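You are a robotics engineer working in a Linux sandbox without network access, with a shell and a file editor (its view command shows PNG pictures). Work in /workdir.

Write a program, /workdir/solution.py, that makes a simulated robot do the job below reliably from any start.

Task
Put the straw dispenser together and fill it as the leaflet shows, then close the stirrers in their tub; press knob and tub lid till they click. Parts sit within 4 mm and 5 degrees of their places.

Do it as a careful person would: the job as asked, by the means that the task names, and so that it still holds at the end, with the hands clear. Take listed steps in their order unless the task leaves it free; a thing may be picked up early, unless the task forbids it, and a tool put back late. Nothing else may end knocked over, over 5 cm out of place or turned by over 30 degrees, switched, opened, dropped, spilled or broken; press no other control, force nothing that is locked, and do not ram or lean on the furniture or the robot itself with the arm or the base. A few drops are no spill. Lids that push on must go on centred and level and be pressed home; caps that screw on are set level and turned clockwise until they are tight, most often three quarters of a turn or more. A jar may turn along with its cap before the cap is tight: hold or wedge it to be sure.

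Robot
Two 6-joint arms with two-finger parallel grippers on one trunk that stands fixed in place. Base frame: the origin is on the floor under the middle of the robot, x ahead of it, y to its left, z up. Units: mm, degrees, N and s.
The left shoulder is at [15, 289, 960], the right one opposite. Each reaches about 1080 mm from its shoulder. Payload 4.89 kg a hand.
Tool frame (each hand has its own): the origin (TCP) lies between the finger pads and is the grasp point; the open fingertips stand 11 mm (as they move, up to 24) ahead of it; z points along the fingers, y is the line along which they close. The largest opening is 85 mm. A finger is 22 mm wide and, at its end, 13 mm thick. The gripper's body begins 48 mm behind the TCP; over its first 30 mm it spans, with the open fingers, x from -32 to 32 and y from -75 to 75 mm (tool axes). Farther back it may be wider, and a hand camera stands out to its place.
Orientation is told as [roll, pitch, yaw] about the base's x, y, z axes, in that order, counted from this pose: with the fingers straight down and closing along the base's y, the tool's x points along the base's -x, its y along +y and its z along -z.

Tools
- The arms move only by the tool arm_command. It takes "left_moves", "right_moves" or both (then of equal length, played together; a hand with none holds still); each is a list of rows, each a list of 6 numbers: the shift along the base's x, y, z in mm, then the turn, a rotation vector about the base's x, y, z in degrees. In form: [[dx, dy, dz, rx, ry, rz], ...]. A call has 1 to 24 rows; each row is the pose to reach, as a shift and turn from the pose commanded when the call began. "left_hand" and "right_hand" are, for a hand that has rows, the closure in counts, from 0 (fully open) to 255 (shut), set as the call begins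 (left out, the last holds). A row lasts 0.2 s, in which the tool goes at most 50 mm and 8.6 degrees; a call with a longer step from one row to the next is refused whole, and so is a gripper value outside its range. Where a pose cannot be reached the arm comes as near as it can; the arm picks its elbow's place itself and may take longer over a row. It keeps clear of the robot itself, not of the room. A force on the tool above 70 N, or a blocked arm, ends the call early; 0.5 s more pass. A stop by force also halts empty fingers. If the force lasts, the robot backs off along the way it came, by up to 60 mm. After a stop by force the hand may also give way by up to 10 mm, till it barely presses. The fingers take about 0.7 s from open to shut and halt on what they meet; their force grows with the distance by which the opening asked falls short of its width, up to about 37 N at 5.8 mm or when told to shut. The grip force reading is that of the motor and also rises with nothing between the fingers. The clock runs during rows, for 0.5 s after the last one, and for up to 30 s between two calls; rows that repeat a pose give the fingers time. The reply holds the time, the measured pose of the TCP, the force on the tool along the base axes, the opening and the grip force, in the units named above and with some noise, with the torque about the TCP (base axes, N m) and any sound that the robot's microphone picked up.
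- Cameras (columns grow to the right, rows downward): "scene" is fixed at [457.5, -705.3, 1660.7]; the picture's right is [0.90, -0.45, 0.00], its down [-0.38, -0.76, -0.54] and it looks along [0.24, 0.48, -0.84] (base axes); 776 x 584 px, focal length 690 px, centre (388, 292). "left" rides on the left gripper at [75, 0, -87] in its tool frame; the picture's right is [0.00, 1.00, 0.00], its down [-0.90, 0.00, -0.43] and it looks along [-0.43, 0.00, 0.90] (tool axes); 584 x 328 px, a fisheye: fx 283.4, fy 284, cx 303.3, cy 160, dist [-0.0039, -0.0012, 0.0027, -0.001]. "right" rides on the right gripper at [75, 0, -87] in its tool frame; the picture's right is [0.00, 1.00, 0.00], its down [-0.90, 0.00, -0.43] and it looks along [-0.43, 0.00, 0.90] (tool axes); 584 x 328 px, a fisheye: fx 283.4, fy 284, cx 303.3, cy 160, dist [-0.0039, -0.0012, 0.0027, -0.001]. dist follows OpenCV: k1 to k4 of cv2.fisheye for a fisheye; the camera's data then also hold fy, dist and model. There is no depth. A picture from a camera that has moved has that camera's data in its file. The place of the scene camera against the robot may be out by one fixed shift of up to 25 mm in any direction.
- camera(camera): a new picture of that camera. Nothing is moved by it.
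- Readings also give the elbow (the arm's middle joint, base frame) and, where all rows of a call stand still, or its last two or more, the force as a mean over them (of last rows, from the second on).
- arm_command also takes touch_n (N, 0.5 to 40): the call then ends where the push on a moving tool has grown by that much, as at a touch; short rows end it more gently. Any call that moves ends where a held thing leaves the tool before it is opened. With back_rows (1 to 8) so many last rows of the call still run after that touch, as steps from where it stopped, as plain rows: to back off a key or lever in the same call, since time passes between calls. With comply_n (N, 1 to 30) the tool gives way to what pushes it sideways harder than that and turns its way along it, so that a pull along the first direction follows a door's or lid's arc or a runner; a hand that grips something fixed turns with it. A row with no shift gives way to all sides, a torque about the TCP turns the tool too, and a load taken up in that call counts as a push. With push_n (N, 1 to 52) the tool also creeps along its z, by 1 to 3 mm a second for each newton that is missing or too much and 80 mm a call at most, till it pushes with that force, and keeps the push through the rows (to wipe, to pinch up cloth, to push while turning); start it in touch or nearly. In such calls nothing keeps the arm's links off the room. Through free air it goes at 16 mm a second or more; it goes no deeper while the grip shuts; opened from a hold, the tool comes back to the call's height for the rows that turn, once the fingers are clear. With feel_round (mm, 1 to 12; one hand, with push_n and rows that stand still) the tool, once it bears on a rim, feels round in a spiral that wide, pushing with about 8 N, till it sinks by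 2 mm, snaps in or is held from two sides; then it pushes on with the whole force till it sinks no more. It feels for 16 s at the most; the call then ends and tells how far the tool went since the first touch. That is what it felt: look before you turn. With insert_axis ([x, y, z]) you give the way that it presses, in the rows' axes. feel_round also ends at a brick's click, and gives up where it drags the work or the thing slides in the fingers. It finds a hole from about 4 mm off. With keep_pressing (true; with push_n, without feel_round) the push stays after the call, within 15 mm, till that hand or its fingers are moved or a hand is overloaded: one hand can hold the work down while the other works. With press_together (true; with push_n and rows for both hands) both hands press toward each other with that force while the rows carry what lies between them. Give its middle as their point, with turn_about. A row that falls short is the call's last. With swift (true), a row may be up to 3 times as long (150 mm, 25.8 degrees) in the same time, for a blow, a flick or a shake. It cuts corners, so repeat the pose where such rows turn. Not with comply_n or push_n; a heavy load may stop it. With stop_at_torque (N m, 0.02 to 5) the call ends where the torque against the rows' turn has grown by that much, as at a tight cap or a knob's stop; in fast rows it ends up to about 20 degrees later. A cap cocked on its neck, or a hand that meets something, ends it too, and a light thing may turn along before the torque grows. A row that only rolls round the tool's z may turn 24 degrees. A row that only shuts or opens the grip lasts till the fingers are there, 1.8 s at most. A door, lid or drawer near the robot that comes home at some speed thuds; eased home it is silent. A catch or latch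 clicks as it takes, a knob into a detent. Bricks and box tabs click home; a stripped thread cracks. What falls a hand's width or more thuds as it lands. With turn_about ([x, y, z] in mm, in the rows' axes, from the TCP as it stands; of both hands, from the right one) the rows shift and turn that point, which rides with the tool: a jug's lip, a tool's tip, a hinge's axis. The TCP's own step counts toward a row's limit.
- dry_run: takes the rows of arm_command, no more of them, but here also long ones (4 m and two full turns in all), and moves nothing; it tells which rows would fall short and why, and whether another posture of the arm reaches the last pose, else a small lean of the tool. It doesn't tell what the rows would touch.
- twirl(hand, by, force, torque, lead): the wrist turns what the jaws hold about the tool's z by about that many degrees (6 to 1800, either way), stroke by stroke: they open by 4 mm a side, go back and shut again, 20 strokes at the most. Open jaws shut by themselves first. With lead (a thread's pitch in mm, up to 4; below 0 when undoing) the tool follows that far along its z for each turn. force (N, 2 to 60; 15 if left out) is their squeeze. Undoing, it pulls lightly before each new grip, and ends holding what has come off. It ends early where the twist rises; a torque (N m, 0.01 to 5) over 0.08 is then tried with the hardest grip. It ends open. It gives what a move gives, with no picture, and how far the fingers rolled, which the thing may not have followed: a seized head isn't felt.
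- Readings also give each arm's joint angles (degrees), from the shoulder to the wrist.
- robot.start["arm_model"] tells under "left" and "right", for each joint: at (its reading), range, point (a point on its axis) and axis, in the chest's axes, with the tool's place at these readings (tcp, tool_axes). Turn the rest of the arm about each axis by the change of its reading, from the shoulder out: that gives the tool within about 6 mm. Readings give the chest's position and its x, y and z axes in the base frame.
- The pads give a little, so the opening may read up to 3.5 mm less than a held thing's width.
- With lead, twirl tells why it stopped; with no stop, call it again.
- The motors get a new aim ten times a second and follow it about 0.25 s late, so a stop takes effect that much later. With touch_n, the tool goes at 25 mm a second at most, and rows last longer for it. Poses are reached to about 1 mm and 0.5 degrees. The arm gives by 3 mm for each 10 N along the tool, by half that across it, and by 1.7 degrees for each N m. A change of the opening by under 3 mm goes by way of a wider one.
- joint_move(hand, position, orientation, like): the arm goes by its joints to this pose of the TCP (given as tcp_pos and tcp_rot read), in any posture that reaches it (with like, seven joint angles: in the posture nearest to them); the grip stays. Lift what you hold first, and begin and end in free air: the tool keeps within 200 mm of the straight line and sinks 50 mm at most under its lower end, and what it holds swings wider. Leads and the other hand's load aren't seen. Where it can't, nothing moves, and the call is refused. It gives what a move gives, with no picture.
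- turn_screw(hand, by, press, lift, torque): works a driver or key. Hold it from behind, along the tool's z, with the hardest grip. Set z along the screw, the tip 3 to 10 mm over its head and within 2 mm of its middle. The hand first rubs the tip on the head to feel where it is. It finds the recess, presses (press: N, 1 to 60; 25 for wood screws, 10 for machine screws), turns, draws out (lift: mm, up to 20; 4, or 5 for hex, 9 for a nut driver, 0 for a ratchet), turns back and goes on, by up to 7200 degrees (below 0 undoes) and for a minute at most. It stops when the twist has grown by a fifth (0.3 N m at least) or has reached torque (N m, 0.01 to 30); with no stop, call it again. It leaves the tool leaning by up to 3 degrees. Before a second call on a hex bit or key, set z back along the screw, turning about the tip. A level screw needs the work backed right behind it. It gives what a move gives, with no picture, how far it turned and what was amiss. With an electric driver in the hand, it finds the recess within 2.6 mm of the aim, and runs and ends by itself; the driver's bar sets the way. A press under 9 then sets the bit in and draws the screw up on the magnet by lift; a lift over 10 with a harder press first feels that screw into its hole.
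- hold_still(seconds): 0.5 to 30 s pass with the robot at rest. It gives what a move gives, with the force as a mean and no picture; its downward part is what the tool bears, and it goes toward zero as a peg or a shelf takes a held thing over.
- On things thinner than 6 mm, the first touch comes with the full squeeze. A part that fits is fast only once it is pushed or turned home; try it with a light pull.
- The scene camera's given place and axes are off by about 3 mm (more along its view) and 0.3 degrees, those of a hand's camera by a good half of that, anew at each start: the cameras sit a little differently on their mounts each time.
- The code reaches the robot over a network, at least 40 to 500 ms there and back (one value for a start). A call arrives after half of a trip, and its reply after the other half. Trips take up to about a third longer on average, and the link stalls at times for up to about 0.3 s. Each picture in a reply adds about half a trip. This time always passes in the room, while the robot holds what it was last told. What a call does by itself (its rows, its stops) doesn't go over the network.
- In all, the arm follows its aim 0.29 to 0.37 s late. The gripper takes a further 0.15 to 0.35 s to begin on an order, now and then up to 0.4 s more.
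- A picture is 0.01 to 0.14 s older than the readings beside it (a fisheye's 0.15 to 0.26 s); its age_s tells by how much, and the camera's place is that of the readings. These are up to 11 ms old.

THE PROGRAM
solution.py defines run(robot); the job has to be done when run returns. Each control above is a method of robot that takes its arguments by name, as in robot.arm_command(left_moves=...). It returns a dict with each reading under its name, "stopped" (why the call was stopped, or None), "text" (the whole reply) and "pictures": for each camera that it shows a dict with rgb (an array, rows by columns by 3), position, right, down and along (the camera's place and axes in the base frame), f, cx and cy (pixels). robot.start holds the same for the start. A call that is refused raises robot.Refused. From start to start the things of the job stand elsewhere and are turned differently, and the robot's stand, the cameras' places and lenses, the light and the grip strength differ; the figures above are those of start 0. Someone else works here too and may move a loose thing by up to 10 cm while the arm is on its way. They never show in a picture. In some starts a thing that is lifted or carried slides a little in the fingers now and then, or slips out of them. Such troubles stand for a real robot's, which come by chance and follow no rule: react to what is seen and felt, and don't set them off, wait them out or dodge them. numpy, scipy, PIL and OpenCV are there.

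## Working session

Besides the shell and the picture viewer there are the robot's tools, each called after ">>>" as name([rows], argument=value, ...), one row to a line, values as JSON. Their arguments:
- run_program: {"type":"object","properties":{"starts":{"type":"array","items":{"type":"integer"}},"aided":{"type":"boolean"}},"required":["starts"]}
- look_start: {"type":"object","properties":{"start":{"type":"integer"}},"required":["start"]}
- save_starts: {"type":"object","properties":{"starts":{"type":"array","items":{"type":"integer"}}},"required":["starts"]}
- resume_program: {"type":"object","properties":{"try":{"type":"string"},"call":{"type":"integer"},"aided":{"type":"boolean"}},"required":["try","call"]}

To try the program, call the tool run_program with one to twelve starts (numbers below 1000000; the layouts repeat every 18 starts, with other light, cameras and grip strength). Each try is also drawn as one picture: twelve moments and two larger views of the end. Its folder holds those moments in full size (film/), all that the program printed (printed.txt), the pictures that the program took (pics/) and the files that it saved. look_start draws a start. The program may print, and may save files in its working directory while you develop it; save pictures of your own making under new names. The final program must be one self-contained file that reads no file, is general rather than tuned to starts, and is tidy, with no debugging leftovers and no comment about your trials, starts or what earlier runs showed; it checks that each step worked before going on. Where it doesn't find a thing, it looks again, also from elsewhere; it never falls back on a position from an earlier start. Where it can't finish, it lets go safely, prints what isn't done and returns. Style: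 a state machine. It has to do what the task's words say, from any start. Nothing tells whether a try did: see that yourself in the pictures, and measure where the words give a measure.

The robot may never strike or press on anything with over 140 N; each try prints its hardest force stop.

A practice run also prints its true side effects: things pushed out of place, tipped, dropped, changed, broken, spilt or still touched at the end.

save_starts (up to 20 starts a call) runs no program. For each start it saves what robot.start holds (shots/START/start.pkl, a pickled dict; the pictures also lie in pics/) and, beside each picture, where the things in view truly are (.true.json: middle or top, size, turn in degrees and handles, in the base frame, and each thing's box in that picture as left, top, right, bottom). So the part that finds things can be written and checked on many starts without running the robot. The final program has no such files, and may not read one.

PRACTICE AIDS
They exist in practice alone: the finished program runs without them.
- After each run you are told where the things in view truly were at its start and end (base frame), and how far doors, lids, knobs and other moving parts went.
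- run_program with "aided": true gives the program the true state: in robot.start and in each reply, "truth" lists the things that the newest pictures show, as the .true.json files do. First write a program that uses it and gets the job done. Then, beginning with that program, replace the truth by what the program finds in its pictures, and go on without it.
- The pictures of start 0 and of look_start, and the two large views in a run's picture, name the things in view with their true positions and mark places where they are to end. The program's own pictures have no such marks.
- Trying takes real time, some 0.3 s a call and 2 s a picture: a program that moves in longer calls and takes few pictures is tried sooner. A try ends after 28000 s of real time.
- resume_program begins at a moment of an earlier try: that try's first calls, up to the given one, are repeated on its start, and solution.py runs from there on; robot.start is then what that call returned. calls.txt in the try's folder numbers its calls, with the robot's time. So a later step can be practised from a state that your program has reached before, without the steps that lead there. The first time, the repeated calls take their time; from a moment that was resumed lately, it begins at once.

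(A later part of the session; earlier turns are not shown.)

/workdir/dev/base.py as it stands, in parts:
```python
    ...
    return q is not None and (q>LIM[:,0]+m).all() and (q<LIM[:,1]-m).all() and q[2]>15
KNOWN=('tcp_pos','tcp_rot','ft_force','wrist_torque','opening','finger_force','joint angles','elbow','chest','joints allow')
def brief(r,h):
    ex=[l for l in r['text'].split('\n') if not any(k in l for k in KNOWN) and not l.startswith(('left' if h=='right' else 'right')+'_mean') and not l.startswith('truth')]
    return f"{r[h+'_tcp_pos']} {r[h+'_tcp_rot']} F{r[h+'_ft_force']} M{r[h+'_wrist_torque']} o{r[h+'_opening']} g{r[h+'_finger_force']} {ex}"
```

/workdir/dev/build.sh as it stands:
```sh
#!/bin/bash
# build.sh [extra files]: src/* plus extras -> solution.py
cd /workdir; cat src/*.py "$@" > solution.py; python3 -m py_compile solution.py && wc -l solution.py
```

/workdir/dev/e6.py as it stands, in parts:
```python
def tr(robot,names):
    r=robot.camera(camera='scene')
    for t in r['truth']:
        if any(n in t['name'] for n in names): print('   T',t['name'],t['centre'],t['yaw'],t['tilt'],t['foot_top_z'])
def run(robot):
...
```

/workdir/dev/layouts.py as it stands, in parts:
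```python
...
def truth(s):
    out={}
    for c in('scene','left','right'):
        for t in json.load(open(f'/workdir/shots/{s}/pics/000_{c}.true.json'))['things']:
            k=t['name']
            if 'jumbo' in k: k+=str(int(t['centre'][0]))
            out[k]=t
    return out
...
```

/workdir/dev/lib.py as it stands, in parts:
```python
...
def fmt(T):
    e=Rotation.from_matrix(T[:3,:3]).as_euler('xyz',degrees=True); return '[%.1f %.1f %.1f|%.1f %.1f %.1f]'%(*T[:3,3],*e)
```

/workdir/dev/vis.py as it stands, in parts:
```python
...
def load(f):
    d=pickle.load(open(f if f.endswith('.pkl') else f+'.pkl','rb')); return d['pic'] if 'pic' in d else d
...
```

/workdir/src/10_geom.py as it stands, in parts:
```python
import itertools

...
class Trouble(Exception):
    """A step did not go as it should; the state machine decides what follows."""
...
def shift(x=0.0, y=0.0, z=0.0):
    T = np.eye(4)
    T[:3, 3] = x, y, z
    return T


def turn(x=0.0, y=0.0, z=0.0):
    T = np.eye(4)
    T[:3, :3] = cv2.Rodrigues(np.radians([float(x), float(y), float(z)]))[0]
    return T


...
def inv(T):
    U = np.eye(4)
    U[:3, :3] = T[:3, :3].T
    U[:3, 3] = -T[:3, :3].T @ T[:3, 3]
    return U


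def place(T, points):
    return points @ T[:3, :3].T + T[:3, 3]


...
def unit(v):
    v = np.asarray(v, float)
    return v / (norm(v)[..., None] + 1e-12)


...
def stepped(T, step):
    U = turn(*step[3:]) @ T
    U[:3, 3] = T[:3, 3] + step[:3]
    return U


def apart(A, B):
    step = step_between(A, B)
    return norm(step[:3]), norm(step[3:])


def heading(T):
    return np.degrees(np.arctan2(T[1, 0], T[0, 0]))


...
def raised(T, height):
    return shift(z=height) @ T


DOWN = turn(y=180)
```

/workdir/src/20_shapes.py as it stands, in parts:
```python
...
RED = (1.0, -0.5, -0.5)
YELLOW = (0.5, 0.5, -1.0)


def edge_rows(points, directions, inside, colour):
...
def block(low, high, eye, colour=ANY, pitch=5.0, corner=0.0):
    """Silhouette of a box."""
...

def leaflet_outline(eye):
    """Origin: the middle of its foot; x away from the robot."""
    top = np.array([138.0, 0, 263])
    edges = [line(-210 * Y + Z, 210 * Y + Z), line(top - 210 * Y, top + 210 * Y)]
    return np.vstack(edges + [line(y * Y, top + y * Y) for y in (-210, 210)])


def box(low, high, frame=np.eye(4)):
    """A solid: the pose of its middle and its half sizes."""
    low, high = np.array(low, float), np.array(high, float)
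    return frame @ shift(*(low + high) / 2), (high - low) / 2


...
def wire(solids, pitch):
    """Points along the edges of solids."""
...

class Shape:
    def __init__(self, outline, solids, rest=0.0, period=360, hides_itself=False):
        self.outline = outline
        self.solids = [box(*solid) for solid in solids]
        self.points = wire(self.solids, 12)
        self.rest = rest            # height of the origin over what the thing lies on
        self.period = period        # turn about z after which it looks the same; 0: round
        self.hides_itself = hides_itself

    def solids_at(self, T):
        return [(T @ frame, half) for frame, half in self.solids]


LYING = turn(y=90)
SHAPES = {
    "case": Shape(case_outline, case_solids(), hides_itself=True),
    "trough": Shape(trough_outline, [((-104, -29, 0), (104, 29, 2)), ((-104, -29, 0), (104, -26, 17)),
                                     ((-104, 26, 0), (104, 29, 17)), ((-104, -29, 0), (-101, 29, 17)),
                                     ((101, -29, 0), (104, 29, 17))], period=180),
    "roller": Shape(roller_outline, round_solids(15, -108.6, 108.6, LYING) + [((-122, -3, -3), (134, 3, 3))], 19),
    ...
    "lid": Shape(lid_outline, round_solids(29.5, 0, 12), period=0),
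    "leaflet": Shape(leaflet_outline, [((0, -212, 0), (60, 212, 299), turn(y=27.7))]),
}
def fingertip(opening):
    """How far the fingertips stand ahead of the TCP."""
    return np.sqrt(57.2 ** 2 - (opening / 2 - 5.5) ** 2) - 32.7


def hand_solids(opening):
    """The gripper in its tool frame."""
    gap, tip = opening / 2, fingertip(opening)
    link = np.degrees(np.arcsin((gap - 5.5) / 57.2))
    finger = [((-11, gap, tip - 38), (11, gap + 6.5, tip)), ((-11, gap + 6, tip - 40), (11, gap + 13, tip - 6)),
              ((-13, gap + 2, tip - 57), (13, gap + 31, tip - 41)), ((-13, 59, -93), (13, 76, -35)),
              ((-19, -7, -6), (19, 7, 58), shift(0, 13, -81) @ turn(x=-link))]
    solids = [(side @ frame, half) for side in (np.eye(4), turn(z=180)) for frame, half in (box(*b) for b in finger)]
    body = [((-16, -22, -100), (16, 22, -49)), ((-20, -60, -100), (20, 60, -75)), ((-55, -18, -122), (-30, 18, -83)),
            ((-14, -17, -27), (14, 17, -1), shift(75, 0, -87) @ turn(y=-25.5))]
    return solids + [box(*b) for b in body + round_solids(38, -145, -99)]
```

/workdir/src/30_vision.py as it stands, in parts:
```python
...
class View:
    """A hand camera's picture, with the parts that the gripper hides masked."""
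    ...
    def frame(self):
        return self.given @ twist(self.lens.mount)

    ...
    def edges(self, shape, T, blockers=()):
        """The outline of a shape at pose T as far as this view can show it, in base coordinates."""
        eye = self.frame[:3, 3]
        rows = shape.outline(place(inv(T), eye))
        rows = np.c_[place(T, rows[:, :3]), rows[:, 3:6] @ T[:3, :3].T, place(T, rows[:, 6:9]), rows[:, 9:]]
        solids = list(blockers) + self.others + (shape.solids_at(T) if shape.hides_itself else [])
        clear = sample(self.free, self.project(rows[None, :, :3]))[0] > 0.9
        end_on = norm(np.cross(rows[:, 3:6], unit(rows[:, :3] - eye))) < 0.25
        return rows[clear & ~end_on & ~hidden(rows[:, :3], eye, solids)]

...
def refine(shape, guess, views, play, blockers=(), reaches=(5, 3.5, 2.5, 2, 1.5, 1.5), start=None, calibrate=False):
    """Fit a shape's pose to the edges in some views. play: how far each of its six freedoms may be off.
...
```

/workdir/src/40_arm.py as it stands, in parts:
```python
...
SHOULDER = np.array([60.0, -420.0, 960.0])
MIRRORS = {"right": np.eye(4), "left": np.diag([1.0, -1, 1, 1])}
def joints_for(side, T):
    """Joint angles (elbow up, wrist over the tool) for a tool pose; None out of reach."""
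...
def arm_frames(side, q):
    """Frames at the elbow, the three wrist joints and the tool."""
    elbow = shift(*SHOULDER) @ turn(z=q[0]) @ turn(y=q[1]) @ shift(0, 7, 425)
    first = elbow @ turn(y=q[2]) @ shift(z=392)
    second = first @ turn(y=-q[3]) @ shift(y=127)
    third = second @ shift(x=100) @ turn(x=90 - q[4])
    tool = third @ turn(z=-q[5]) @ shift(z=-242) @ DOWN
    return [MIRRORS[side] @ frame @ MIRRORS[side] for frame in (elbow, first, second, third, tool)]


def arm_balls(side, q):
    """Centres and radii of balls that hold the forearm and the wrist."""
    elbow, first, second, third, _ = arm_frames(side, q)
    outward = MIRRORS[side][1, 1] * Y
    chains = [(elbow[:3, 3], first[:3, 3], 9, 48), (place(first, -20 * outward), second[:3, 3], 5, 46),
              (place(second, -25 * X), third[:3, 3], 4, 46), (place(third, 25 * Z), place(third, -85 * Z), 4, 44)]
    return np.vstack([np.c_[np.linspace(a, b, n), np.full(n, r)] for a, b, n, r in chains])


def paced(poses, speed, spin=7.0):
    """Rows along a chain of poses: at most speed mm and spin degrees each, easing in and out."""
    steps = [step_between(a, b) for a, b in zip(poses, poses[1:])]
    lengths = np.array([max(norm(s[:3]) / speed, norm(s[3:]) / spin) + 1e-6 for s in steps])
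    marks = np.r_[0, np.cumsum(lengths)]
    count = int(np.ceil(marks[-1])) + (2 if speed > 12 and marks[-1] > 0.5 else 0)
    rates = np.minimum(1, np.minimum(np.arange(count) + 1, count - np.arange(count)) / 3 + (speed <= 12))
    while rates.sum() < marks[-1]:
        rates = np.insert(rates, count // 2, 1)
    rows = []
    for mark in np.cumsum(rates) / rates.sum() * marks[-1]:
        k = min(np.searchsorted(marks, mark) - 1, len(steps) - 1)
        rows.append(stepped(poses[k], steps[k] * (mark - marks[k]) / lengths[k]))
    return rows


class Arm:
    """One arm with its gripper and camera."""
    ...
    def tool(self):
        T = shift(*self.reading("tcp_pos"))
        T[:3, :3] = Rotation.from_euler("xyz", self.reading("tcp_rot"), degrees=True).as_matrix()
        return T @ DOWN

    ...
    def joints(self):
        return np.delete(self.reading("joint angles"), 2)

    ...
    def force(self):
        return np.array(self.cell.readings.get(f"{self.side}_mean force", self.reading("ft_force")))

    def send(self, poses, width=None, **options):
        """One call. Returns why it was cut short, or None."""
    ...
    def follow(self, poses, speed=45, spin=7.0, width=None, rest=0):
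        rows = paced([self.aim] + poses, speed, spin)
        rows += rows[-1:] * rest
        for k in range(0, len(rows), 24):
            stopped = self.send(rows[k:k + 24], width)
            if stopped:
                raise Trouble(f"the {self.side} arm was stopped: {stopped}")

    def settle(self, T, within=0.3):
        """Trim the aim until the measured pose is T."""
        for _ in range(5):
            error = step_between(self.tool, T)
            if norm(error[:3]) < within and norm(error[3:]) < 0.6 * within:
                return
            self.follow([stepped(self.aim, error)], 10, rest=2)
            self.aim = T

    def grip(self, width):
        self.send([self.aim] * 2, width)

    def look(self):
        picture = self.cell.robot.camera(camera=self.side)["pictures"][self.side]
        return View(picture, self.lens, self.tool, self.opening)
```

View /workdir/v/a.png

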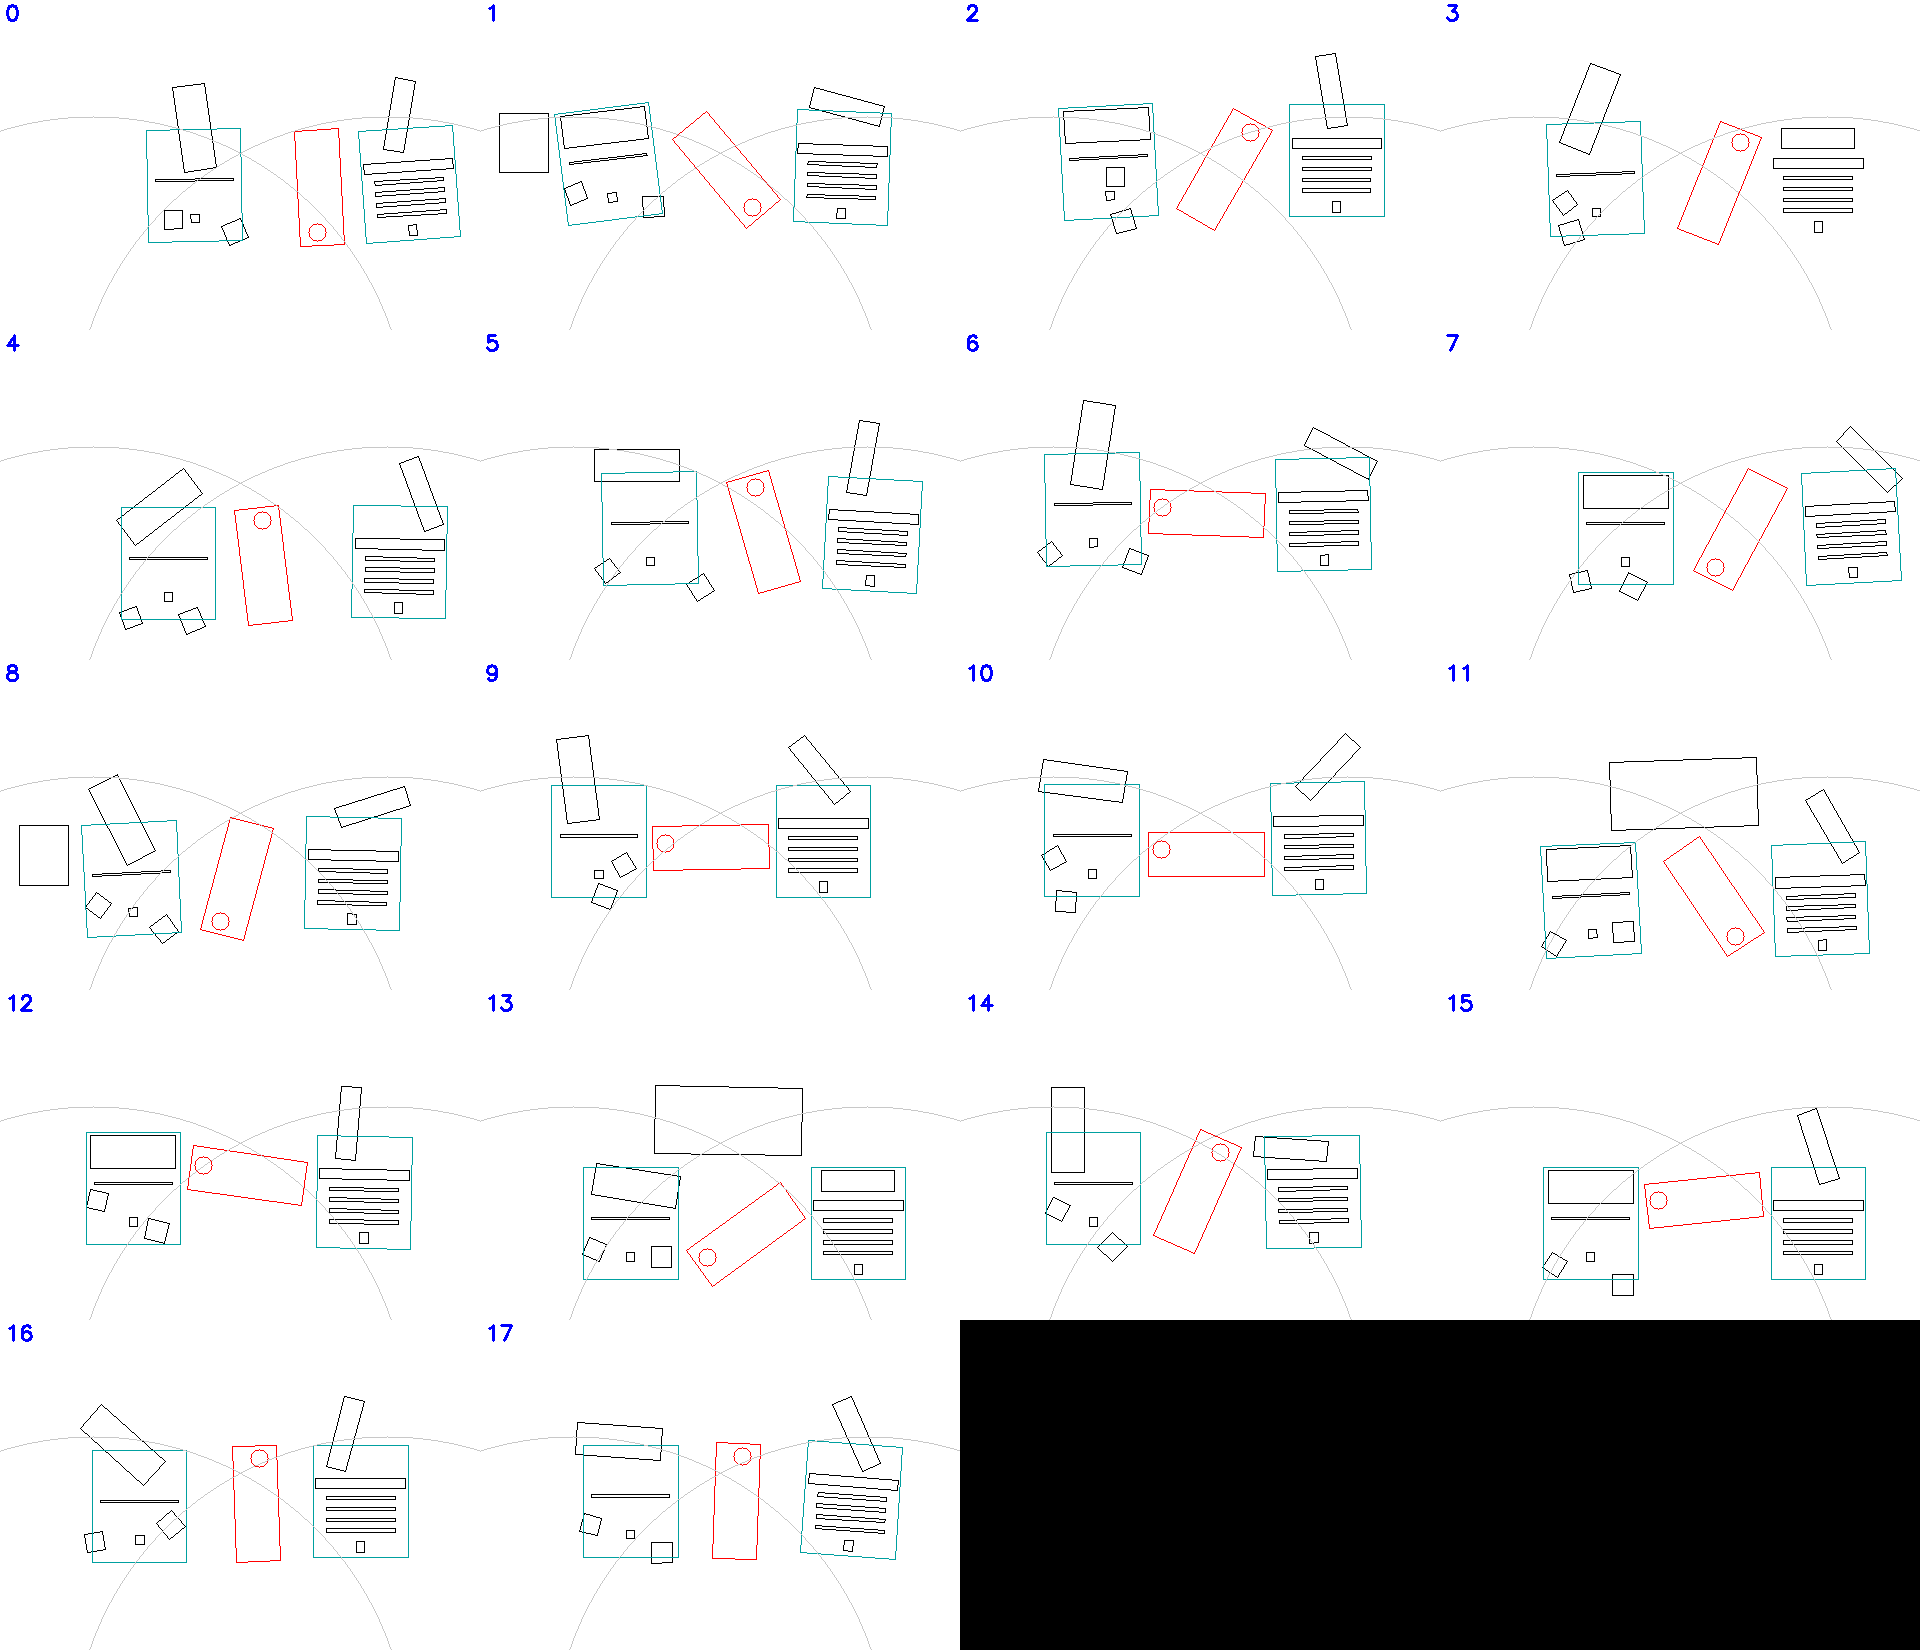

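```bash
cd /workdir && python3 - <<'E'
import re
p='src/20_shapes.py'; s=open(p).read()
s=s.replace('''class Shape:
    def __init__(self, outline, solids, rest=0.0, period=360, hides_itself=False):
        self.outline = outline
        self.solids = [box(*solid) for solid in solids]
        self.points = wire(self.solids, 12)
''','''def moved(T, solids):
    return [(T @ frame, half) for frame, half in solids]


def gap(these, those, enough=30.0):
    """A lower bound on the distance between two sets of solids, by separating axes."""
    (A, a), (B, b) = ([np.array(column) for column in zip(*solids)] for solids in (these, those))
    offset = B[None, :, :3, 3] - A[:, None, :3, 3]
    A, B = A[:, :3, :3].transpose(0, 2, 1), B[:, :3, :3].transpose(0, 2, 1)
    extent = (np.abs(A) * a[..., None]).sum(1)[:, None] + (np.abs(B) * b[..., None]).sum(1)
    i, j = np.nonzero((np.abs(offset) - extent).max(-1) < enough)
    axes = np.concatenate([A[i], B[j], unit(np.cross(A[i, :, None], B[j, None]).reshape(-1, 9, 3))], 1)
    spans = np.concatenate([A[i] * a[i, :, None], B[j] * b[j, :, None]], 1)
    distance = np.abs(axes @ offset[i, j, :, None])[..., 0] - np.abs(axes @ spans.transpose(0, 2, 1)).sum(-1)
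    return distance.max(1).min(initial=enough)


class Shape:
    def __init__(self, outline, solids, rest=0.0, period=360, hides_itself=False):
        self.outline = outline
        self.solids = [box(*solid) for solid in solids]
''')
s=s.replace('''
    def solids_at(self, T):
        return [(T @ frame, half) for frame, half in self.solids]
''','')
s=s.replace('''def hand_solids(opening):
    """The gripper in its tool frame."""
    gap, tip = opening / 2, fingertip(opening)
    link = np.degrees(np.arcsin((gap - 5.5) / 57.2))
    finger = [((-11, gap, tip - 38), (11, gap + 6.5, tip)), ((-11, gap + 6, tip - 40), (11, gap + 13, tip - 6)),
              ((-13, gap + 2, tip - 57), (13, gap + 31, tip - 41)),''','''@functools.lru_cache(None)
def hand_solids(opening):
    """The gripper in its tool frame."""
    pad, tip = opening / 2, fingertip(opening)
    link = np.degrees(np.arcsin((pad - 5.5) / 57.2))
    finger = [((-11, pad, tip - 38), (11, pad + 6.5, tip)), ((-11, pad + 6, tip - 40), (11, pad + 13, tip - 6)),
              ((-13, pad + 2, tip - 57), (13, pad + 31, tip - 41)),''')
s=s.replace('''    solids = [(side @ frame, half) for side in (np.eye(4), turn(z=180)) for frame, half in (box(*b) for b in finger)]
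''','''    solids = [box(*b) for b in finger]
''').replace("return solids + [box(*b) for b in body","return solids + moved(turn(z=180), solids) + [box(*b) for b in body")
s=s.replace('''YELLOW = (0.5, 0.5, -1.0)
''','''YELLOW = (0.5, 0.5, -1.0)
TEAL = (-1.0, 0.3, 0.3)
''')
s=s.replace('''def leaflet_outline(eye):''','''def board_outline(eye):
    return block((-159.5, -134.5, 0.5), (159.5, 134.5, 7.5), eye, TEAL, pitch=8, corner=6)


def leaflet_outline(eye):''')
s=s.replace('''    "leaflet": Shape(''','''    "board": Shape(board_outline, [((-160, -135, 0), (160, 135, 8))], period=180),
    "leaflet": Shape(''')
open(p,'w').write(s)
p='src/10_geom.py'; s=open(p).read(); s=s.replace("import itertools","import functools\nimport itertools"); open(p,'w').write(s)
p='src/30_vision.py'; s=open(p).read(); s=s.replace("shape.solids_at(T)","moved(T, shape.solids)"); open(p,'w').write(s)
p='src/40_arm.py'; s=open(p).read()
a=s.index('def arm_balls'); b=s.index('def paced')
s=s[:a]+'''def arm_solids(side, q):
    """Solids that hold the forearm and the wrist."""
    elbow, first, second, third, _ = arm_frames(side, q)
    out = MIRRORS[side][1, 1]
    forearm = shift(*elbow[:3, 3]) @ first @ shift(*-(inv(first) @ shift(*first[:3, 3]))[:3, 3] * 0)
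    return [box((-45, -45, -392), (45, 45, 0), first), box((-44, -60 + 25 * out, -44), (44, 60 + 25 * out, 44), first),
            box((-58, -44, -44), (58, 44, 44), second), box((-42, -42, -100), (42, 42, 58), third)]


'''+s[b:]
s=s.replace("    forearm = shift(*elbow[:3, 3]) @ first @ shift(*-(inv(first) @ shift(*first[:3, 3]))[:3, 3] * 0)\n","").replace("elbow, first, second, third, _ = arm_frames(side, q)\n    out","first, second, third, _ = arm_frames(side, q)\n    out")
s=s.replace('"""Frames at the elbow, the three wrist joints and the tool."""','"""Frames at the three wrist joints and the tool."""').replace("for frame in (elbow, first, second, third, tool)]","for frame in (first, second, third, tool)]")
open(p,'w').write(s)
E
cat > /tmp/t.py <<'E'
exec(open('/workdir/dev/lib.py').read())
import time
for side in('left','right'):
    T=shift(700,-100,850)@turn(z=30)@turn(y=20)@DOWN
    q=joints_for(side,T); print(q,apart(arm_frames(side,q)[-1],T))
    for f,h in arm_solids(side,q): print(f[:3,3],h)
c=moved(shift(700,-100,740),SHAPES['case'].solids)
t=time.time()
for i in range(100): g=gap(moved(T,hand_solids(30)),c*4)
print(g,(time.time()-t)/100)
print(gap(moved(shift(z=500)@T,hand_solids(30)),c))
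E
python3 /tmp/t.py; python3 - <<'E'
import sys; sys.path.insert(0,'/workdir/dev')
from layouts import truth
for s in (11,13,15):
    for k,t in truth(s).items(): print(s,k,t['centre'],t['size'],t['yaw'],t['tilt'])
E
grep -i -h "leaflet\|instruction\|sheet" /workdir/runs/*/printed.txt | head
```

```text
[24.93 59.27 42.4  89.86 73.74 53.24] (np.float64(1.04216234889239e-10), np.float64(1.1392653922490627e-14))
[ 562.4   178.73 1137.51] [ 45.  45. 196.]
[ 725.92   75.14 1097.87] [44. 60. 44.]
[ 682.92  -17.35 1097.87] [58. 44. 44.]
[ 765.46  -62.21 1057.67] [42. 42. 79.]
[ 17.26  49.2   59.69  89.34  94.33 -12.  ] (np.float64(1.001549464633225e-10), np.float64(6.325527411761087e-15))
[ 542.25 -262.87 1174.29] [ 45.  45. 196.]
[ 711.94 -183.98 1110.86] [44. 60. 44.]
[ 681.68  -86.57 1110.86] [58. 44. 44.]
[ 765.46  -62.21 1057.67] [42. 42. 79.]
3.253455614870255 0.0006138014793395996
30.0
11 dispenser case [617.0, -96.0, 802.0] [330.0, 126.0, 125.0] 34.0 0
11 jumbo straw617 [617.0, -402.0, 767.0] [10.0, 10.0, 197.0] -178.0 90
11 jumbo straw586 [586.0, -403.0, 767.0] [10.0, 10.0, 197.0] -178.0 90
11 jumbo straw555 [555.0, -404.0, 767.0] [10.0, 10.0, 197.0] -178.0 90
11 jumbo straw524 [524.0, -405.0, 767.0] [10.0, 10.0, 197.0] -178.0 90
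11 straw trough [817.0, -437.0, 754.0] [208.0, 58.0, 17.0] 30.0 3
11 grooved roller [660.0, -401.0, 766.0] [29.0, 30.0, 256.0] 2.0 90
11 dispenser window [621.0, 254.0, 790.0] [222.0, 6.0, 83.0] -87.0 0
11 dispenser cover [711.0, 259.0, 771.0] [243.0, 92.0, 46.0] -87.0 0
11 slim stirrer tub [482.0, 361.0, 807.0] [52.0, 52.0, 118.0] -122.0 0
11 stirrer bundle [511.0, 249.0, 805.0] [24.0, 24.0, 114.0] -87.0 0
11 roller knob [478.0, -407.0, 765.0] [30.0, 30.0, 24.0] 2.0 90
11 slim tub lid [516.0, 161.0, 754.0] [59.0, 59.0, 12.0] -87.0 0
11 straw parts board [609.0, -402.0, 753.0] [270.0, 320.0, 26.0] -88.0 0
11 tub parts board [606.0, 254.0, 755.0] [270.0, 320.0, 30.0] -87.0 0
11 dispenser leaflet [910.0, -11.0, 873.0] [420.0, 193.0, 265.0] -88.0 0
13 dispenser case [594.0, -75.0, 802.0] [330.0, 126.0, 125.0] -54.0 0
13 jumbo straw634 [634.0, -395.0, 767.0] [10.0, 10.0, 197.0] -180.0 90
13 jumbo straw603 [603.0, -395.0, 767.0] [10.0, 10.0, 197.0] -180.0 90
13 jumbo straw572 [572.0, -395.0, 767.0] [10.0, 10.0, 197.0] -180.0 90
13 jumbo straw541 [541.0, -395.0, 767.0] [10.0, 10.0, 197.0] -180.0 90
13 straw trough [747.0, -395.0, 756.0] [208.0, 58.0, 17.0] -90.0 0
13 grooved roller [676.0, -395.0, 766.0] [29.0, 30.0, 256.0] 0.0 90
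13 dispenser window [640.0, 255.0, 790.0] [222.0, 6.0, 83.0] -90.0 0
13 dispenser cover [734.0, 239.0, 771.0] [243.0, 92.0, 46.0] 81.0 0
13 slim stirrer tub [551.0, 358.0, 807.0] [52.0, 52.0, 118.0] 158.0 0
13 stirrer bundle [530.0, 255.0, 805.0] [24.0, 24.0, 114.0] -90.0 0
13 roller knob [494.0, -395.0, 765.0] [30.0, 30.0, 24.0] 0.0 90
13 slim tub lid [530.0, 167.0, 754.0] [59.0, 59.0, 12.0] -90.0 0
13 tub parts board [625.0, 255.0, 755.0] [270.0, 320.0, 30.0] -90.0 0
13 straw parts board [625.0, -395.0, 753.0] [270.0, 320.0, 26.0] -90.0 0
13 dispenser leaflet [919.0, -24.0, 873.0] [420.0, 193.0, 265.0] -91.0 0
15 dispenser case [691.0, -69.0, 802.0] [330.0, 126.0, 125.0] -84.0 0
15 jumbo straw634 [634.0, -395.0, 767.0] [10.0, 10.0, 197.0] -180.0 90
15 jumbo straw603 [603.0, -395.0, 767.0] [10.0, 10.0, 197.0] -180.0 90
15 jumbo straw572 [572.0, -395.0, 767.0] [10.0, 10.0, 197.0] -180.0 90
15 jumbo straw541 [541.0, -395.0, 767.0] [10.0, 10.0, 197.0] -180.0 90
15 straw trough [845.0, -395.0, 754.0] [208.0, 58.0, 17.0] 18.0 3
15 grooved roller [676.0, -395.0, 766.0] [29.0, 30.0, 256.0] 0.0 90
15 dispenser window [640.0, 255.0, 790.0] [222.0, 6.0, 83.0] -90.0 0
15 dispenser cover [730.0, 255.0, 771.0] [243.0, 92.0, 46.0] -90.0 0
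15 slim stirrer tub [508.0, 357.0, 807.0] [52.0, 52.0, 118.0] -32.0 0
15 stirrer bundle [530.0, 255.0, 805.0] [24.0, 24.0, 114.0] -90.0 0
15 roller knob [494.0, -395.0, 765.0] [30.0, 30.0, 24.0] 0.0 90
15 slim tub lid [450.0, 163.0, 751.0] [59.0, 59.0, 12.0] -89.0 11
15 straw parts board [625.0, -395.0, 753.0] [270.0, 320.0, 26.0] -90.0 0
15 tub parts board [625.0, 255.0, 755.0] [270.0, 320.0, 30.0] -90.0 0
```

```bash
cd /workdir && python3 - <<'E'
p='src/40_arm.py'; s=open(p).read()
s=s.replace('''        picture = self.cell.robot.camera(camera=self.side)["pictures"][self.side]
        return View(picture, self.lens, self.tool, self.opening)''','''        picture = self.cell.robot.camera(camera=self.side)["pictures"][self.side]
        return View(picture, self.lens, self.tool, round(self.opening))

    def feel(self, T, force, speed=5):
        """Go straight to T, but stop at a touch. Returns how much of the way is left."""
        way = unit(T[:3, 3] - self.aim[:3, 3])
        rows = paced([self.aim, T], speed) + [T] * 2
        for k in range(0, len(rows), 24):
            if self.send(rows[k:k + 24], touch_n=force):
                break
        return float((T[:3, 3] - self.tool[:3, 3]) @ way)''')
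s=s.replace('''    def settle(self, T, within=0.3):
        """Trim the aim until the measured pose is T."""
        for _ in range(5):''','''    def settle(self, T, within=0.3):
        """Go to a pose close by and trim the aim until that pose is measured."""
        for _ in range(5):''').replace('''                return
            self.follow([stepped(self.aim, error)], 10, rest=2)
            self.aim = T
''','''                break
            self.follow([stepped(self.aim, error)], 12, rest=2)
            self.aim = T
        self.aim = self.tool
''')
open(p,'w').write(s)
E
cat > src/50_cell.py <<'E'


# ---------------------------------------------------------------- the room and ways through it

TABLE_TOP = box((300, -1200, 600), (1500, 1200, TABLE))


def shape_of(name):
    return SHAPES[name.split()[0]]


def within_reach(side, T, inwards=0):
    """The pose drawn towards the shoulder, at least by the given way, until the arm reaches it with ease."""
    towards = unit((place(MIRRORS[side], SHOULDER) - T[:3, 3]) * [1, 1, 0])
    for way in range(inwards, inwards + 300, 10):
        q = joints_for(side, shift(*way * towards) @ T)
        if q is not None and (q[2] > 22 or way == 0):
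            return q
    return None


class Cell:
    """The robot, what is known about the things around it, and moves that keep clear of them."""

    def __init__(self, robot):
        self.robot, self.readings = robot, robot.start
        self.arms = {side: Arm(self, side) for side in MIRRORS}
        self.poses = {}
        self.clicks = 0

    def call(self, name, **arguments):
        self.readings = getattr(self.robot, name)(**arguments)
        self.clicks += any("heard" in line and "click" in line for line in self.readings["text"].splitlines())
        return self.readings

    def other(self, arm):
        return next(other for other in self.arms.values() if other is not arm)

    def solids(self, *without):
        return [solid for name, T in self.poses.items() if name not in without
                for solid in moved(T, shape_of(name).solids)]

    def obstacles(self, arm, *without):
        other = self.other(arm)
        return (self.solids(*without) + [TABLE_TOP] + moved(other.tool, hand_solids(round(other.opening)))
                + arm_solids(other.side, other.joints))

    @staticmethod
    def clearance(side, T, opening, obstacles, carried=()):
        q = joints_for(side, T)
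        if q is None:
            return -99.0
        return gap(moved(T, hand_solids(round(opening)) + list(carried)) + arm_solids(side, q), obstacles)

    def route(self, arm, goal, opening, margin=18):
        """Poses that lead up, across and down to the goal, no higher than need be; None if there is no way."""
        obstacles = self.obstacles(arm)
        carried = moved(inv(arm.grasp), shape_of(arm.load).solids) if arm.load else []
        ends = [(T, self.clearance(arm.side, T, opening, obstacles, carried)) for T in (arm.aim, goal)]

        def clear(T):
            wanted = min([margin] + [room - 1.5 + 0.12 * max(apart(T, end)[0] - 40, 0) for end, room in ends])
            return self.clearance(arm.side, T, opening, obstacles, carried) >= wanted

        if joints_for(arm.side, goal) is None:
            return None
        lowest = min(arm.aim[2, 3], goal[2, 3])
        for level, inwards in sorted(itertools.product(range(0, 400, 25), (0, 80, 200)), key=sum):
            a, b = (within_reach(arm.side, raised(T, max(0, lowest + level - T[2, 3])), inwards) for T, _ in ends)
            if a is None or b is None:
                continue
            across = np.linspace(a, b, int(np.abs((b - a) * [3, 3, 2, 1, 1, 1]).max() / 8) + 2)
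            path = [arm_frames(arm.side, q)[-1] for q in across] + [goal]
            if all(clear(T) for T in paced([arm.aim] + path, 25)[::-1]):
                return path
        return None

    def travel(self, arm, goal, width=None):
        path = self.route(arm, goal, max(arm.opening, width or 0))
        if path is None:
            raise Trouble(f"no clear way for the {arm.side} arm")
        arm.follow(path, 36 if arm.load else 48, 6.5 if arm.load else 8.2, width, rest=2)

    def park(self, arm):
        goal = shift(*place(MIRRORS[arm.side], np.array([480.0, -480, 1060])))
        if apart(arm.aim, goal)[0] > 20:
            self.travel(arm, goal @ turn(z=np.clip(heading(arm.aim @ DOWN), -100, 100)) @ DOWN)

    def view(self, arm, point, yaw, height, aside=0.0):
        """A picture of a point, taken with the TCP about that high over it and the picture's width across yaw."""
        obstacles = self.obstacles(arm)
        outwards = np.cross(unit(point - place(MIRRORS[arm.side], SHOULDER)), Z)
        options = []
        for tilt, higher, extra in itertools.product((0, 15, 30, 45), (0, 40, 90, 150), (0, 180, 45, -45, 135, -135, 90, -90)):
            T = (shift(*point) @ turn(*tilt * outwards) @ turn(z=yaw + extra) @ shift(15 + aside, 0, height + higher) @ DOWN)
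            q = joints_for(arm.side, T)
            if q is not None and q[2] > 20:
                cost = 2 * tilt + higher + 80 * abs(np.sin(np.radians(extra))) + 0.2 * np.abs(q - arm.joints).max()
                options.append((cost, T))
        for _, T in sorted(options, key=lambda option: option[0]):
            if self.clearance(arm.side, T, 85, obstacles) > 20 and self.route(arm, T, 85):
                self.travel(arm, T, 85)
                return arm.look()
        raise Trouble(f"the {arm.side} hand has no view of that place")
E
cat > src/60_parts.py <<'E'


# ---------------------------------------------------------------- how the parts are held and where they go

class Part:
    """holds: (cost, tool pose in the part's frame). seat: its place in the case's frame.
    entry: where it comes from. drop: how far above its seat it may be let go."""

    def __init__(self, width, opening, holds, seat, entry, drop=0, squeeze=12.0, loosen=8.0):
        self.width, self.opening, self.squeeze, self.loosen = width, opening, squeeze, loosen
        self.holds = sorted(((cost, T @ DOWN @ shift(z=depth - fingertip(width))) for cost, T, depth in holds),
                            key=lambda hold: hold[0])
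        self.seat, self.entry, self.drop = seat, np.array(entry, float), drop


def round_holds(height, depth, leans, pitch=15):
    return [(1.5 * abs(a), shift(z=height) @ turn(z=yaw) @ turn(y=a), depth)
            for yaw in range(0, 360, pitch) for a in leans]


RING = shift(-173, 13, 6)
PARTS = {
    "trough": Part(3, 24, [(0.3 * abs(x) + abs(a), shift(x, -27.5, 12) @ turn(z=yaw) @ turn(y=a), 6 - 0.1 * abs(a))
                           for x in (0, -30, 30, -60, 60) for yaw in (0, 180) for a in (0, -15, 15, -30, 30)],
                   shift(0, -58.6, 6) @ turn(x=5) @ shift(y=29), (0, 0, 128), loosen=12),
    "roller": Part(30, 42, [(25 - cant, shift(-28 * way) @ turn(x=cant) @ turn(z=90 - 90 * way), 7)
                            for cant in (25, 20, 15) for way in (1, -1)],
                   shift(z=44.5), (0, 0, 101), drop=24, loosen=5),
    "knob": Part(30, 44, [(abs(a - 25), shift(3) @ turn(y=a), 7) for a in (25, 35, 15)],
                 shift(132, 0, 44.5), (24, 0, 0)),
    "window": Part(6, 26, [(0, shift(-25 * way, 0, 77.5) @ turn(z=90 - 90 * way), 8) for way in (1, -1)],
                   shift(0, -17.6, 40), (0, 0, 92), loosen=10),
    "straw": Part(10, 19, [(0, shift(-15 * way) @ turn(z=90 - 90 * way), 5) for way in (1, -1)],
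                  shift(0, 18, 72), (0, 0, 70), drop=24, squeeze=4),
    "cover": Part(24, 50, [(cost + 25 * abs(np.cos(np.radians(heading(T)))), T, depth)
                           for cost, T, depth in round_holds(40.5, 9, (0, -15, 15, -25, 25), 30)],
                  shift(0, 13.5, 113.5), (0, 0, 24), loosen=14),
    "tub": Part(50, 72, round_holds(104, 14, (0, -15, 15)), RING, (0, 0, 42), squeeze=5, loosen=14),
    "bundle": Part(24, 46, round_holds(108, 8, (0,)), RING @ shift(z=2), (0, 0, 126), drop=20, loosen=6),
    "lid": Part(59, 76, round_holds(6, 3.5, (0,)), RING @ shift(z=108), (0, 0, 22), loosen=14),
}
APPROACH = shift(z=-45)


def part_of(name):
    return PARTS[name.split()[0]]


def twins(name):
    period = shape_of(name).period or 15
    return [turn(z=angle) for angle in range(0, 360, period)]


def strain(side, T):
    """A cost for being near the end of the arm's reach or of the wrist's roll."""
    q = joints_for(side, T)
    return np.inf if q is None else 2 * max(0, 32 - q[2]) + max(0, abs(q[5]) - 155)


def seating(name, side, hold, case, obstacles):
    """The cost of setting a part in with this hold, and how far above its seat the hand has to let go."""
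    part = part_of(name)
    seated = case @ part.seat @ hold
    entry = case @ shift(*part.entry) @ part.seat @ hold
    cost = max(strain(side, T) for T in (seated, entry, seated @ APPROACH))
    if cost < np.inf and Cell.clearance(side, entry, part.width, obstacles) > 4:
        for drop in range(0, part.drop + 1, 2):
            T = raised(seated, drop)
            room = min(Cell.clearance(side, U, part.width + part.loosen, obstacles) for U in (T, T @ APPROACH))
            if room > 1.5:
                return cost + drop + 3 * max(0, 8 - room), drop
    return np.inf, None


def picking(name, side, T, obstacles):
    """The cost of taking hold of a part with the tool at T."""
    cost = max(strain(side, U) for U in (T, T @ APPROACH, raised(T, 30)))
    if cost == np.inf:
        return cost
    room = min(Cell.clearance(side, U, part_of(name).opening, obstacles) for U in (T, T @ APPROACH))
    return cost + 4 * max(0, 8 - room) if room > 0.8 else np.inf
E
cat > dev/x1.py <<'E'


# ---- experiment scaffolding
import pickle
np.set_printoptions(precision=1, suppress=True, linewidth=170)
NAMES={'dispenser case':'case','straw trough':'trough','grooved roller':'roller','roller knob':'knob','dispenser window':'window','dispenser cover':'cover','slim stirrer tub':'tub','stirrer bundle':'bundle','slim tub lid':'lid','straw parts board':'board 1','tub parts board':'board 2','dispenser leaflet':'leaflet'}
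def fmt(T):
    e=Rotation.from_matrix(T[:3,:3]).as_euler('xyz',degrees=True); return '[%.1f %.1f %.1f|%.1f %.1f %.1f]'%(*T[:3,3],*e)
def from_truth(truth):
    P={}; k=0
    for t in sorted(truth,key=lambda t:t['centre'][0]):
        n=NAMES.get(t['name']); c=t['centre']; T=shift(*c)@turn(z=t['yaw'])
        if t['name']=='jumbo straw': k+=1; P['straw %d'%k]=T@turn(z=90)
        elif n=='case': P[n]=T@shift(43.75,0.7,740-c[2])
        elif n=='roller': P[n]=T@turn(z=-90)@shift(-6,0,0.5)
        elif n=='knob': P[n]=T@turn(z=-90)
        elif n=='leaflet': P[n]=T@turn(z=90)@shift(-96,0,740-c[2])
        elif n and 'board' in n: P[n]=T@turn(z=90)@shift(z=740-c[2])
        elif n: P[n]=T@shift(z=-t['size'][2]/2)
    return P
KNOWN=('tcp_pos','tcp_rot','ft_force','wrist_torque','opening','finger_force','joint angles','elbow','chest','joints allow','mean','truth')
def brief(cell,arm,tag=''):
    r=cell.readings; h=arm.side
    ex=[l[:200] for l in r['text'].split('\n') if not any(k in l for k in KNOWN)]
    print(tag,fmt(inv(cell.poses['case'])@arm.tool@DOWN) if 'case' in cell.poses else '',f"F{r[h+'_ft_force']} M{r[h+'_wrist_torque']} o{r[h+'_opening']} g{r[h+'_finger_force']} {ex}")
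class Spy:
    def __init__(s,robot): s.robot=robot; s.start=robot.start; s.n=0; s.truth=robot.start.get('truth'); s.Refused=robot.Refused
    def __getattr__(s,name):
        def f(**k):
            s.n+=1; r=getattr(s.robot,name)(**k)
            if name=='camera': s.truth=r.get('truth'); s.picture=r['pictures'][k['camera']]
            return r
        return f
def snap(cell,arm,tag,names=()):
    v=arm.look(); r=cell.robot
    pickle.dump(dict(pic=r.picture,tool=arm.tool,opening=arm.opening,truth=r.truth,mount=arm.lens.mount,white=arm.lens.white,poses=cell.poses,grasp=arm.grasp,load=arm.load),open(tag+'.pkl','wb'))
    cv2.imwrite(tag+'.png',r.picture['rgb'][...,::-1])
    for t in r.truth or []:
        if any(n in t['name'] for n in names): print('   T',t['name'],place(inv(cell.poses['case']),np.array(t['centre'])),t['yaw'],t['tilt'],t['foot_top_z'])
    return v
def show(tag,f): print(tag,fmt(f.pose),'share %.2f n %d'%(f.share,f.count),f.spread.round(2))
def calibrate(cell,arm):
    C=cell.poses['case']; views=[]
    for x,yaw in((-90,90),(40,90),(-30,0)):
        views.append(cell.view(arm,place(C,np.array([x,0,70.])),heading(C)+yaw,130))
    f=refine(SHAPES['case'],C,views,[3,3,1,.2,.2,1],calibrate=True); show('case',f); print(arm.lens.mount.round(2)); cell.poses['case']=f.pose
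def plan(cell,arm,name):
    part=part_of(name); best=(np.inf,)
    O=cell.obstacles(arm,name)
    for cost,hold in part.holds:
        if cost>=best[0]: break
        c,drop=seating(name,arm.side,hold,cell.poses['case'],O)
        if cost+c>=best[0]: continue
        for tw in twins(name):
            T=cell.poses[name]@tw@hold; t=cost+c+picking(name,arm.side,T,O)
            if t<np.inf: t+=0.05*abs(joints_for(arm.side,T)[5]-joints_for(arm.side,cell.poses['case']@part.seat@hold)[5])
            if t<best[0]: best=(t,hold,tw,drop)
    return best
def pick(cell,arm,name,play=(2,2,1,1,1,1.5)):
    part=part_of(name); sh=shape_of(name); P=cell.poses[name]
    views=[cell.view(arm,place(P,sh.solids[-1][0][:3,3]*[0,0,1]),heading(P)+90 if sh.period else 0,110,a) for a in(-30,30)]
    f=refine(sh,P,views,play,cell.solids(name,'board 1','board 2')); show(name,f); cell.poses[name]=f.pose
    cost,hold,tw,drop=plan(cell,arm,name); print('plan',round(cost,1),fmt(hold@DOWN),drop)
    cell.poses[name]=P=f.pose@tw
    cell.travel(arm,P@hold@APPROACH,part.opening); arm.settle(P@hold@APPROACH,.5)
    views.append(snap(cell,arm,name[:5]+'_pre'))
    f=refine(sh,P,views,play,cell.solids(name,'board 1','board 2')); show(name,f); P=f.pose
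    arm.settle(P@hold@APPROACH,.5); print('left',arm.feel(P@hold,6)); brief(cell,arm,'at')
    arm.grip(max(0,part.width-part.squeeze)); arm.send([arm.aim]*2); brief(cell,arm,'gripped')
    arm.load,arm.grasp=name,inv(P)@arm.tool; del cell.poses[name]
    arm.follow([raised(arm.aim,35)],10,rest=2); brief(cell,arm,'lifted')
    inhand(cell,arm,snap(cell,arm,name[:5]+'_held',[name.split()[0]]))
    return drop
def inhand(cell,arm,v,play=(2,1,2,1.5,1.5,1)):
    f=refine(shape_of(arm.load),arm.tool@inv(arm.grasp),[v],play,cell.solids('board 1','board 2')); print('inhand',fmt(inv(arm.tool@inv(arm.grasp))@f.pose),'share %.2f n %d'%(f.share,f.count),f.spread.round(2))
    arm.grasp=inv(f.pose)@arm.tool
def carry(cell,arm):
    part=part_of(arm.load); E=lambda:cell.poses['case']@shift(*part.entry)@part.seat@arm.grasp
    cell.travel(arm,E()); arm.settle(E()); v=snap(cell,arm,arm.load[:5]+'_entry',[arm.load.split()[0]])
    f=refine(SHAPES['case'],cell.poses['case'],[v],[1,1,.5,.1,.1,.3],cell.solids('case')+moved(arm.tool@inv(arm.grasp),shape_of(arm.load).solids)); show('case',f); cell.poses['case']=f.pose
    inhand(cell,arm,v); arm.settle(E())
def release(cell,arm):
    name=arm.load; part=part_of(name); arm.grip(part.width+part.loosen); arm.send([arm.aim]*2); brief(cell,arm,'open')
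    cell.poses[name]=cell.poses['case']@part.seat; arm.load=None
    arm.follow([arm.aim@APPROACH],10,rest=1); snap(cell,arm,name[:5]+'_done',[name.split()[0],'case'])
def put(cell,arm,name,force=5,extra=3):
    drop=pick(cell,arm,name); carry(cell,arm); part=part_of(name)
    print('left',arm.feel(raised(cell.poses['case']@part.seat@arm.grasp,drop or -extra),force)); brief(cell,arm,'seat')
    print('part at',fmt(inv(cell.poses['case'])@arm.tool@inv(arm.grasp)))
    snap(cell,arm,name[:5]+'_seat'); release(cell,arm); save(cell)
def save(cell):
    n=cell.robot.n+BASE; print('== state',n)
    pickle.dump(dict(poses=cell.poses,arms={s:(a.aim,a.load,a.grasp,a.lens.white,a.lens.mount,a.lens.certainty) for s,a in cell.arms.items()},n=n),open('state_%d.pkl'%n,'wb'))
BASE=0
def begin(robot,state=None):
    global BASE
    cell=Cell(Spy(robot))
    if state:
        S=pickle.load(open(state,'rb')); cell.poses=S['poses']; BASE=S['n']
        for s,a in cell.arms.items(): a.aim,a.load,a.grasp,a.lens.white,a.lens.mount,a.lens.certainty=S['arms'][s]
    return cell
E
cat > dev/r1.py <<'E'
def run(robot):
    cell=begin(robot); cell.poses=from_truth(robot.start['truth']); print(list(cell.poses))
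    cell.poses.setdefault('leaflet',shift(815,-60,740))
    R,L=cell.arms['right'],cell.arms['left']
    cell.park(L); calibrate(cell,R); save(cell)
    put(cell,R,'trough'); put(cell,R,'roller')
E
cat > /tmp/t.py <<'E'
exec(open('/workdir/dev/lib.py').read()); exec(open('/workdir/dev/x1.py').read())
class Rb: pass
rb=Rb(); rb.start=pickle.load(open('/workdir/shots/15/start.pkl','rb')); rb.Refused=Exception
sys.path.insert(0,'/workdir/dev'); from layouts import truth
cell=begin(rb); cell.poses=from_truth(truth(15).values()); cell.poses.setdefault('leaflet',shift(815,-60,740))
import time
for a,y in(('left',480),('right',-480)): pass
for n,side in(('trough','right'),('roller','right'),('knob','right'),('window','left'),('straw 1','right'),('cover','left'),('tub','left'),('bundle','left'),('lid','left')):
    cell.other(cell.arms[side]); t=time.time()
    o=cell.other(cell.arms[side]); T=shift(480,-480 if o.side=='right' else 480,1060)@DOWN
    cell.readings=dict(rb.start); cell.readings[o.side+'_tcp_pos']=T[:3,3]; cell.readings[o.side+'_joint angles']=np.insert(joints_for(o.side,T),2,0)
    b=plan(cell,cell.arms[side],n); print(n,b[0],b[1:] and (fmt(b[1]@DOWN),b[3]),round(time.time()-t,2)); cell.poses[n]=cell.poses['case']@part_of(n).seat
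E
python3 /tmp/t.py
```

```text
trough 10.337184818475496 ('[0.0 -27.5 30.4|0.0 -0.0 180.0]', 0) 0.03
roller 77.01307557718891 ('[-28.0 -4.3 16.1|15.0 0.0 -0.0]', 20) 0.14
knob 13.688128972837655 ('[10.1 0.0 15.1|0.0 25.0 0.0]', 0) 0.02
window 1.6651144804678901 ('[25.0 -0.0 93.9|0.0 -0.0 180.0]', 0) 0.02
straw 1 54.2449234933165 ('[-15.0 0.0 19.5|0.0 -0.0 0.0]', 18) 0.06
cover 1.6717283091709445 ('[-0.0 -0.0 55.6|0.0 -0.0 90.0]', 0) 0.01
tub 0.31119707039945865 ('[0.0 -0.0 111.1|0.0 0.0 165.0]', 0) 0.66
bundle 35.041342579377414 ('[-0.0 0.0 124.1|0.0 -0.0 0.0]', 18) 1.64
lid 14.958704771314736 ('[0.0 0.0 21.7|0.0 0.0 -165.0]', 0) 1.08
```

```bash
cd /workdir && sed -i 's/def pick(cell,arm,name,play=(2,2,1,1,1,1.5)):/def pick(cell,arm,name):\n    play={"trough":(2,2,2,4,4,2),"cover":(2,2,2,4,4,2),"lid":(2,2,2,8,8,0)}.get(name,(2,2,1,.5,.5,1.5))/' dev/x1.py && dev/build.sh dev/x1.py dev/r1.py
```

```text
1010 solution.py
```

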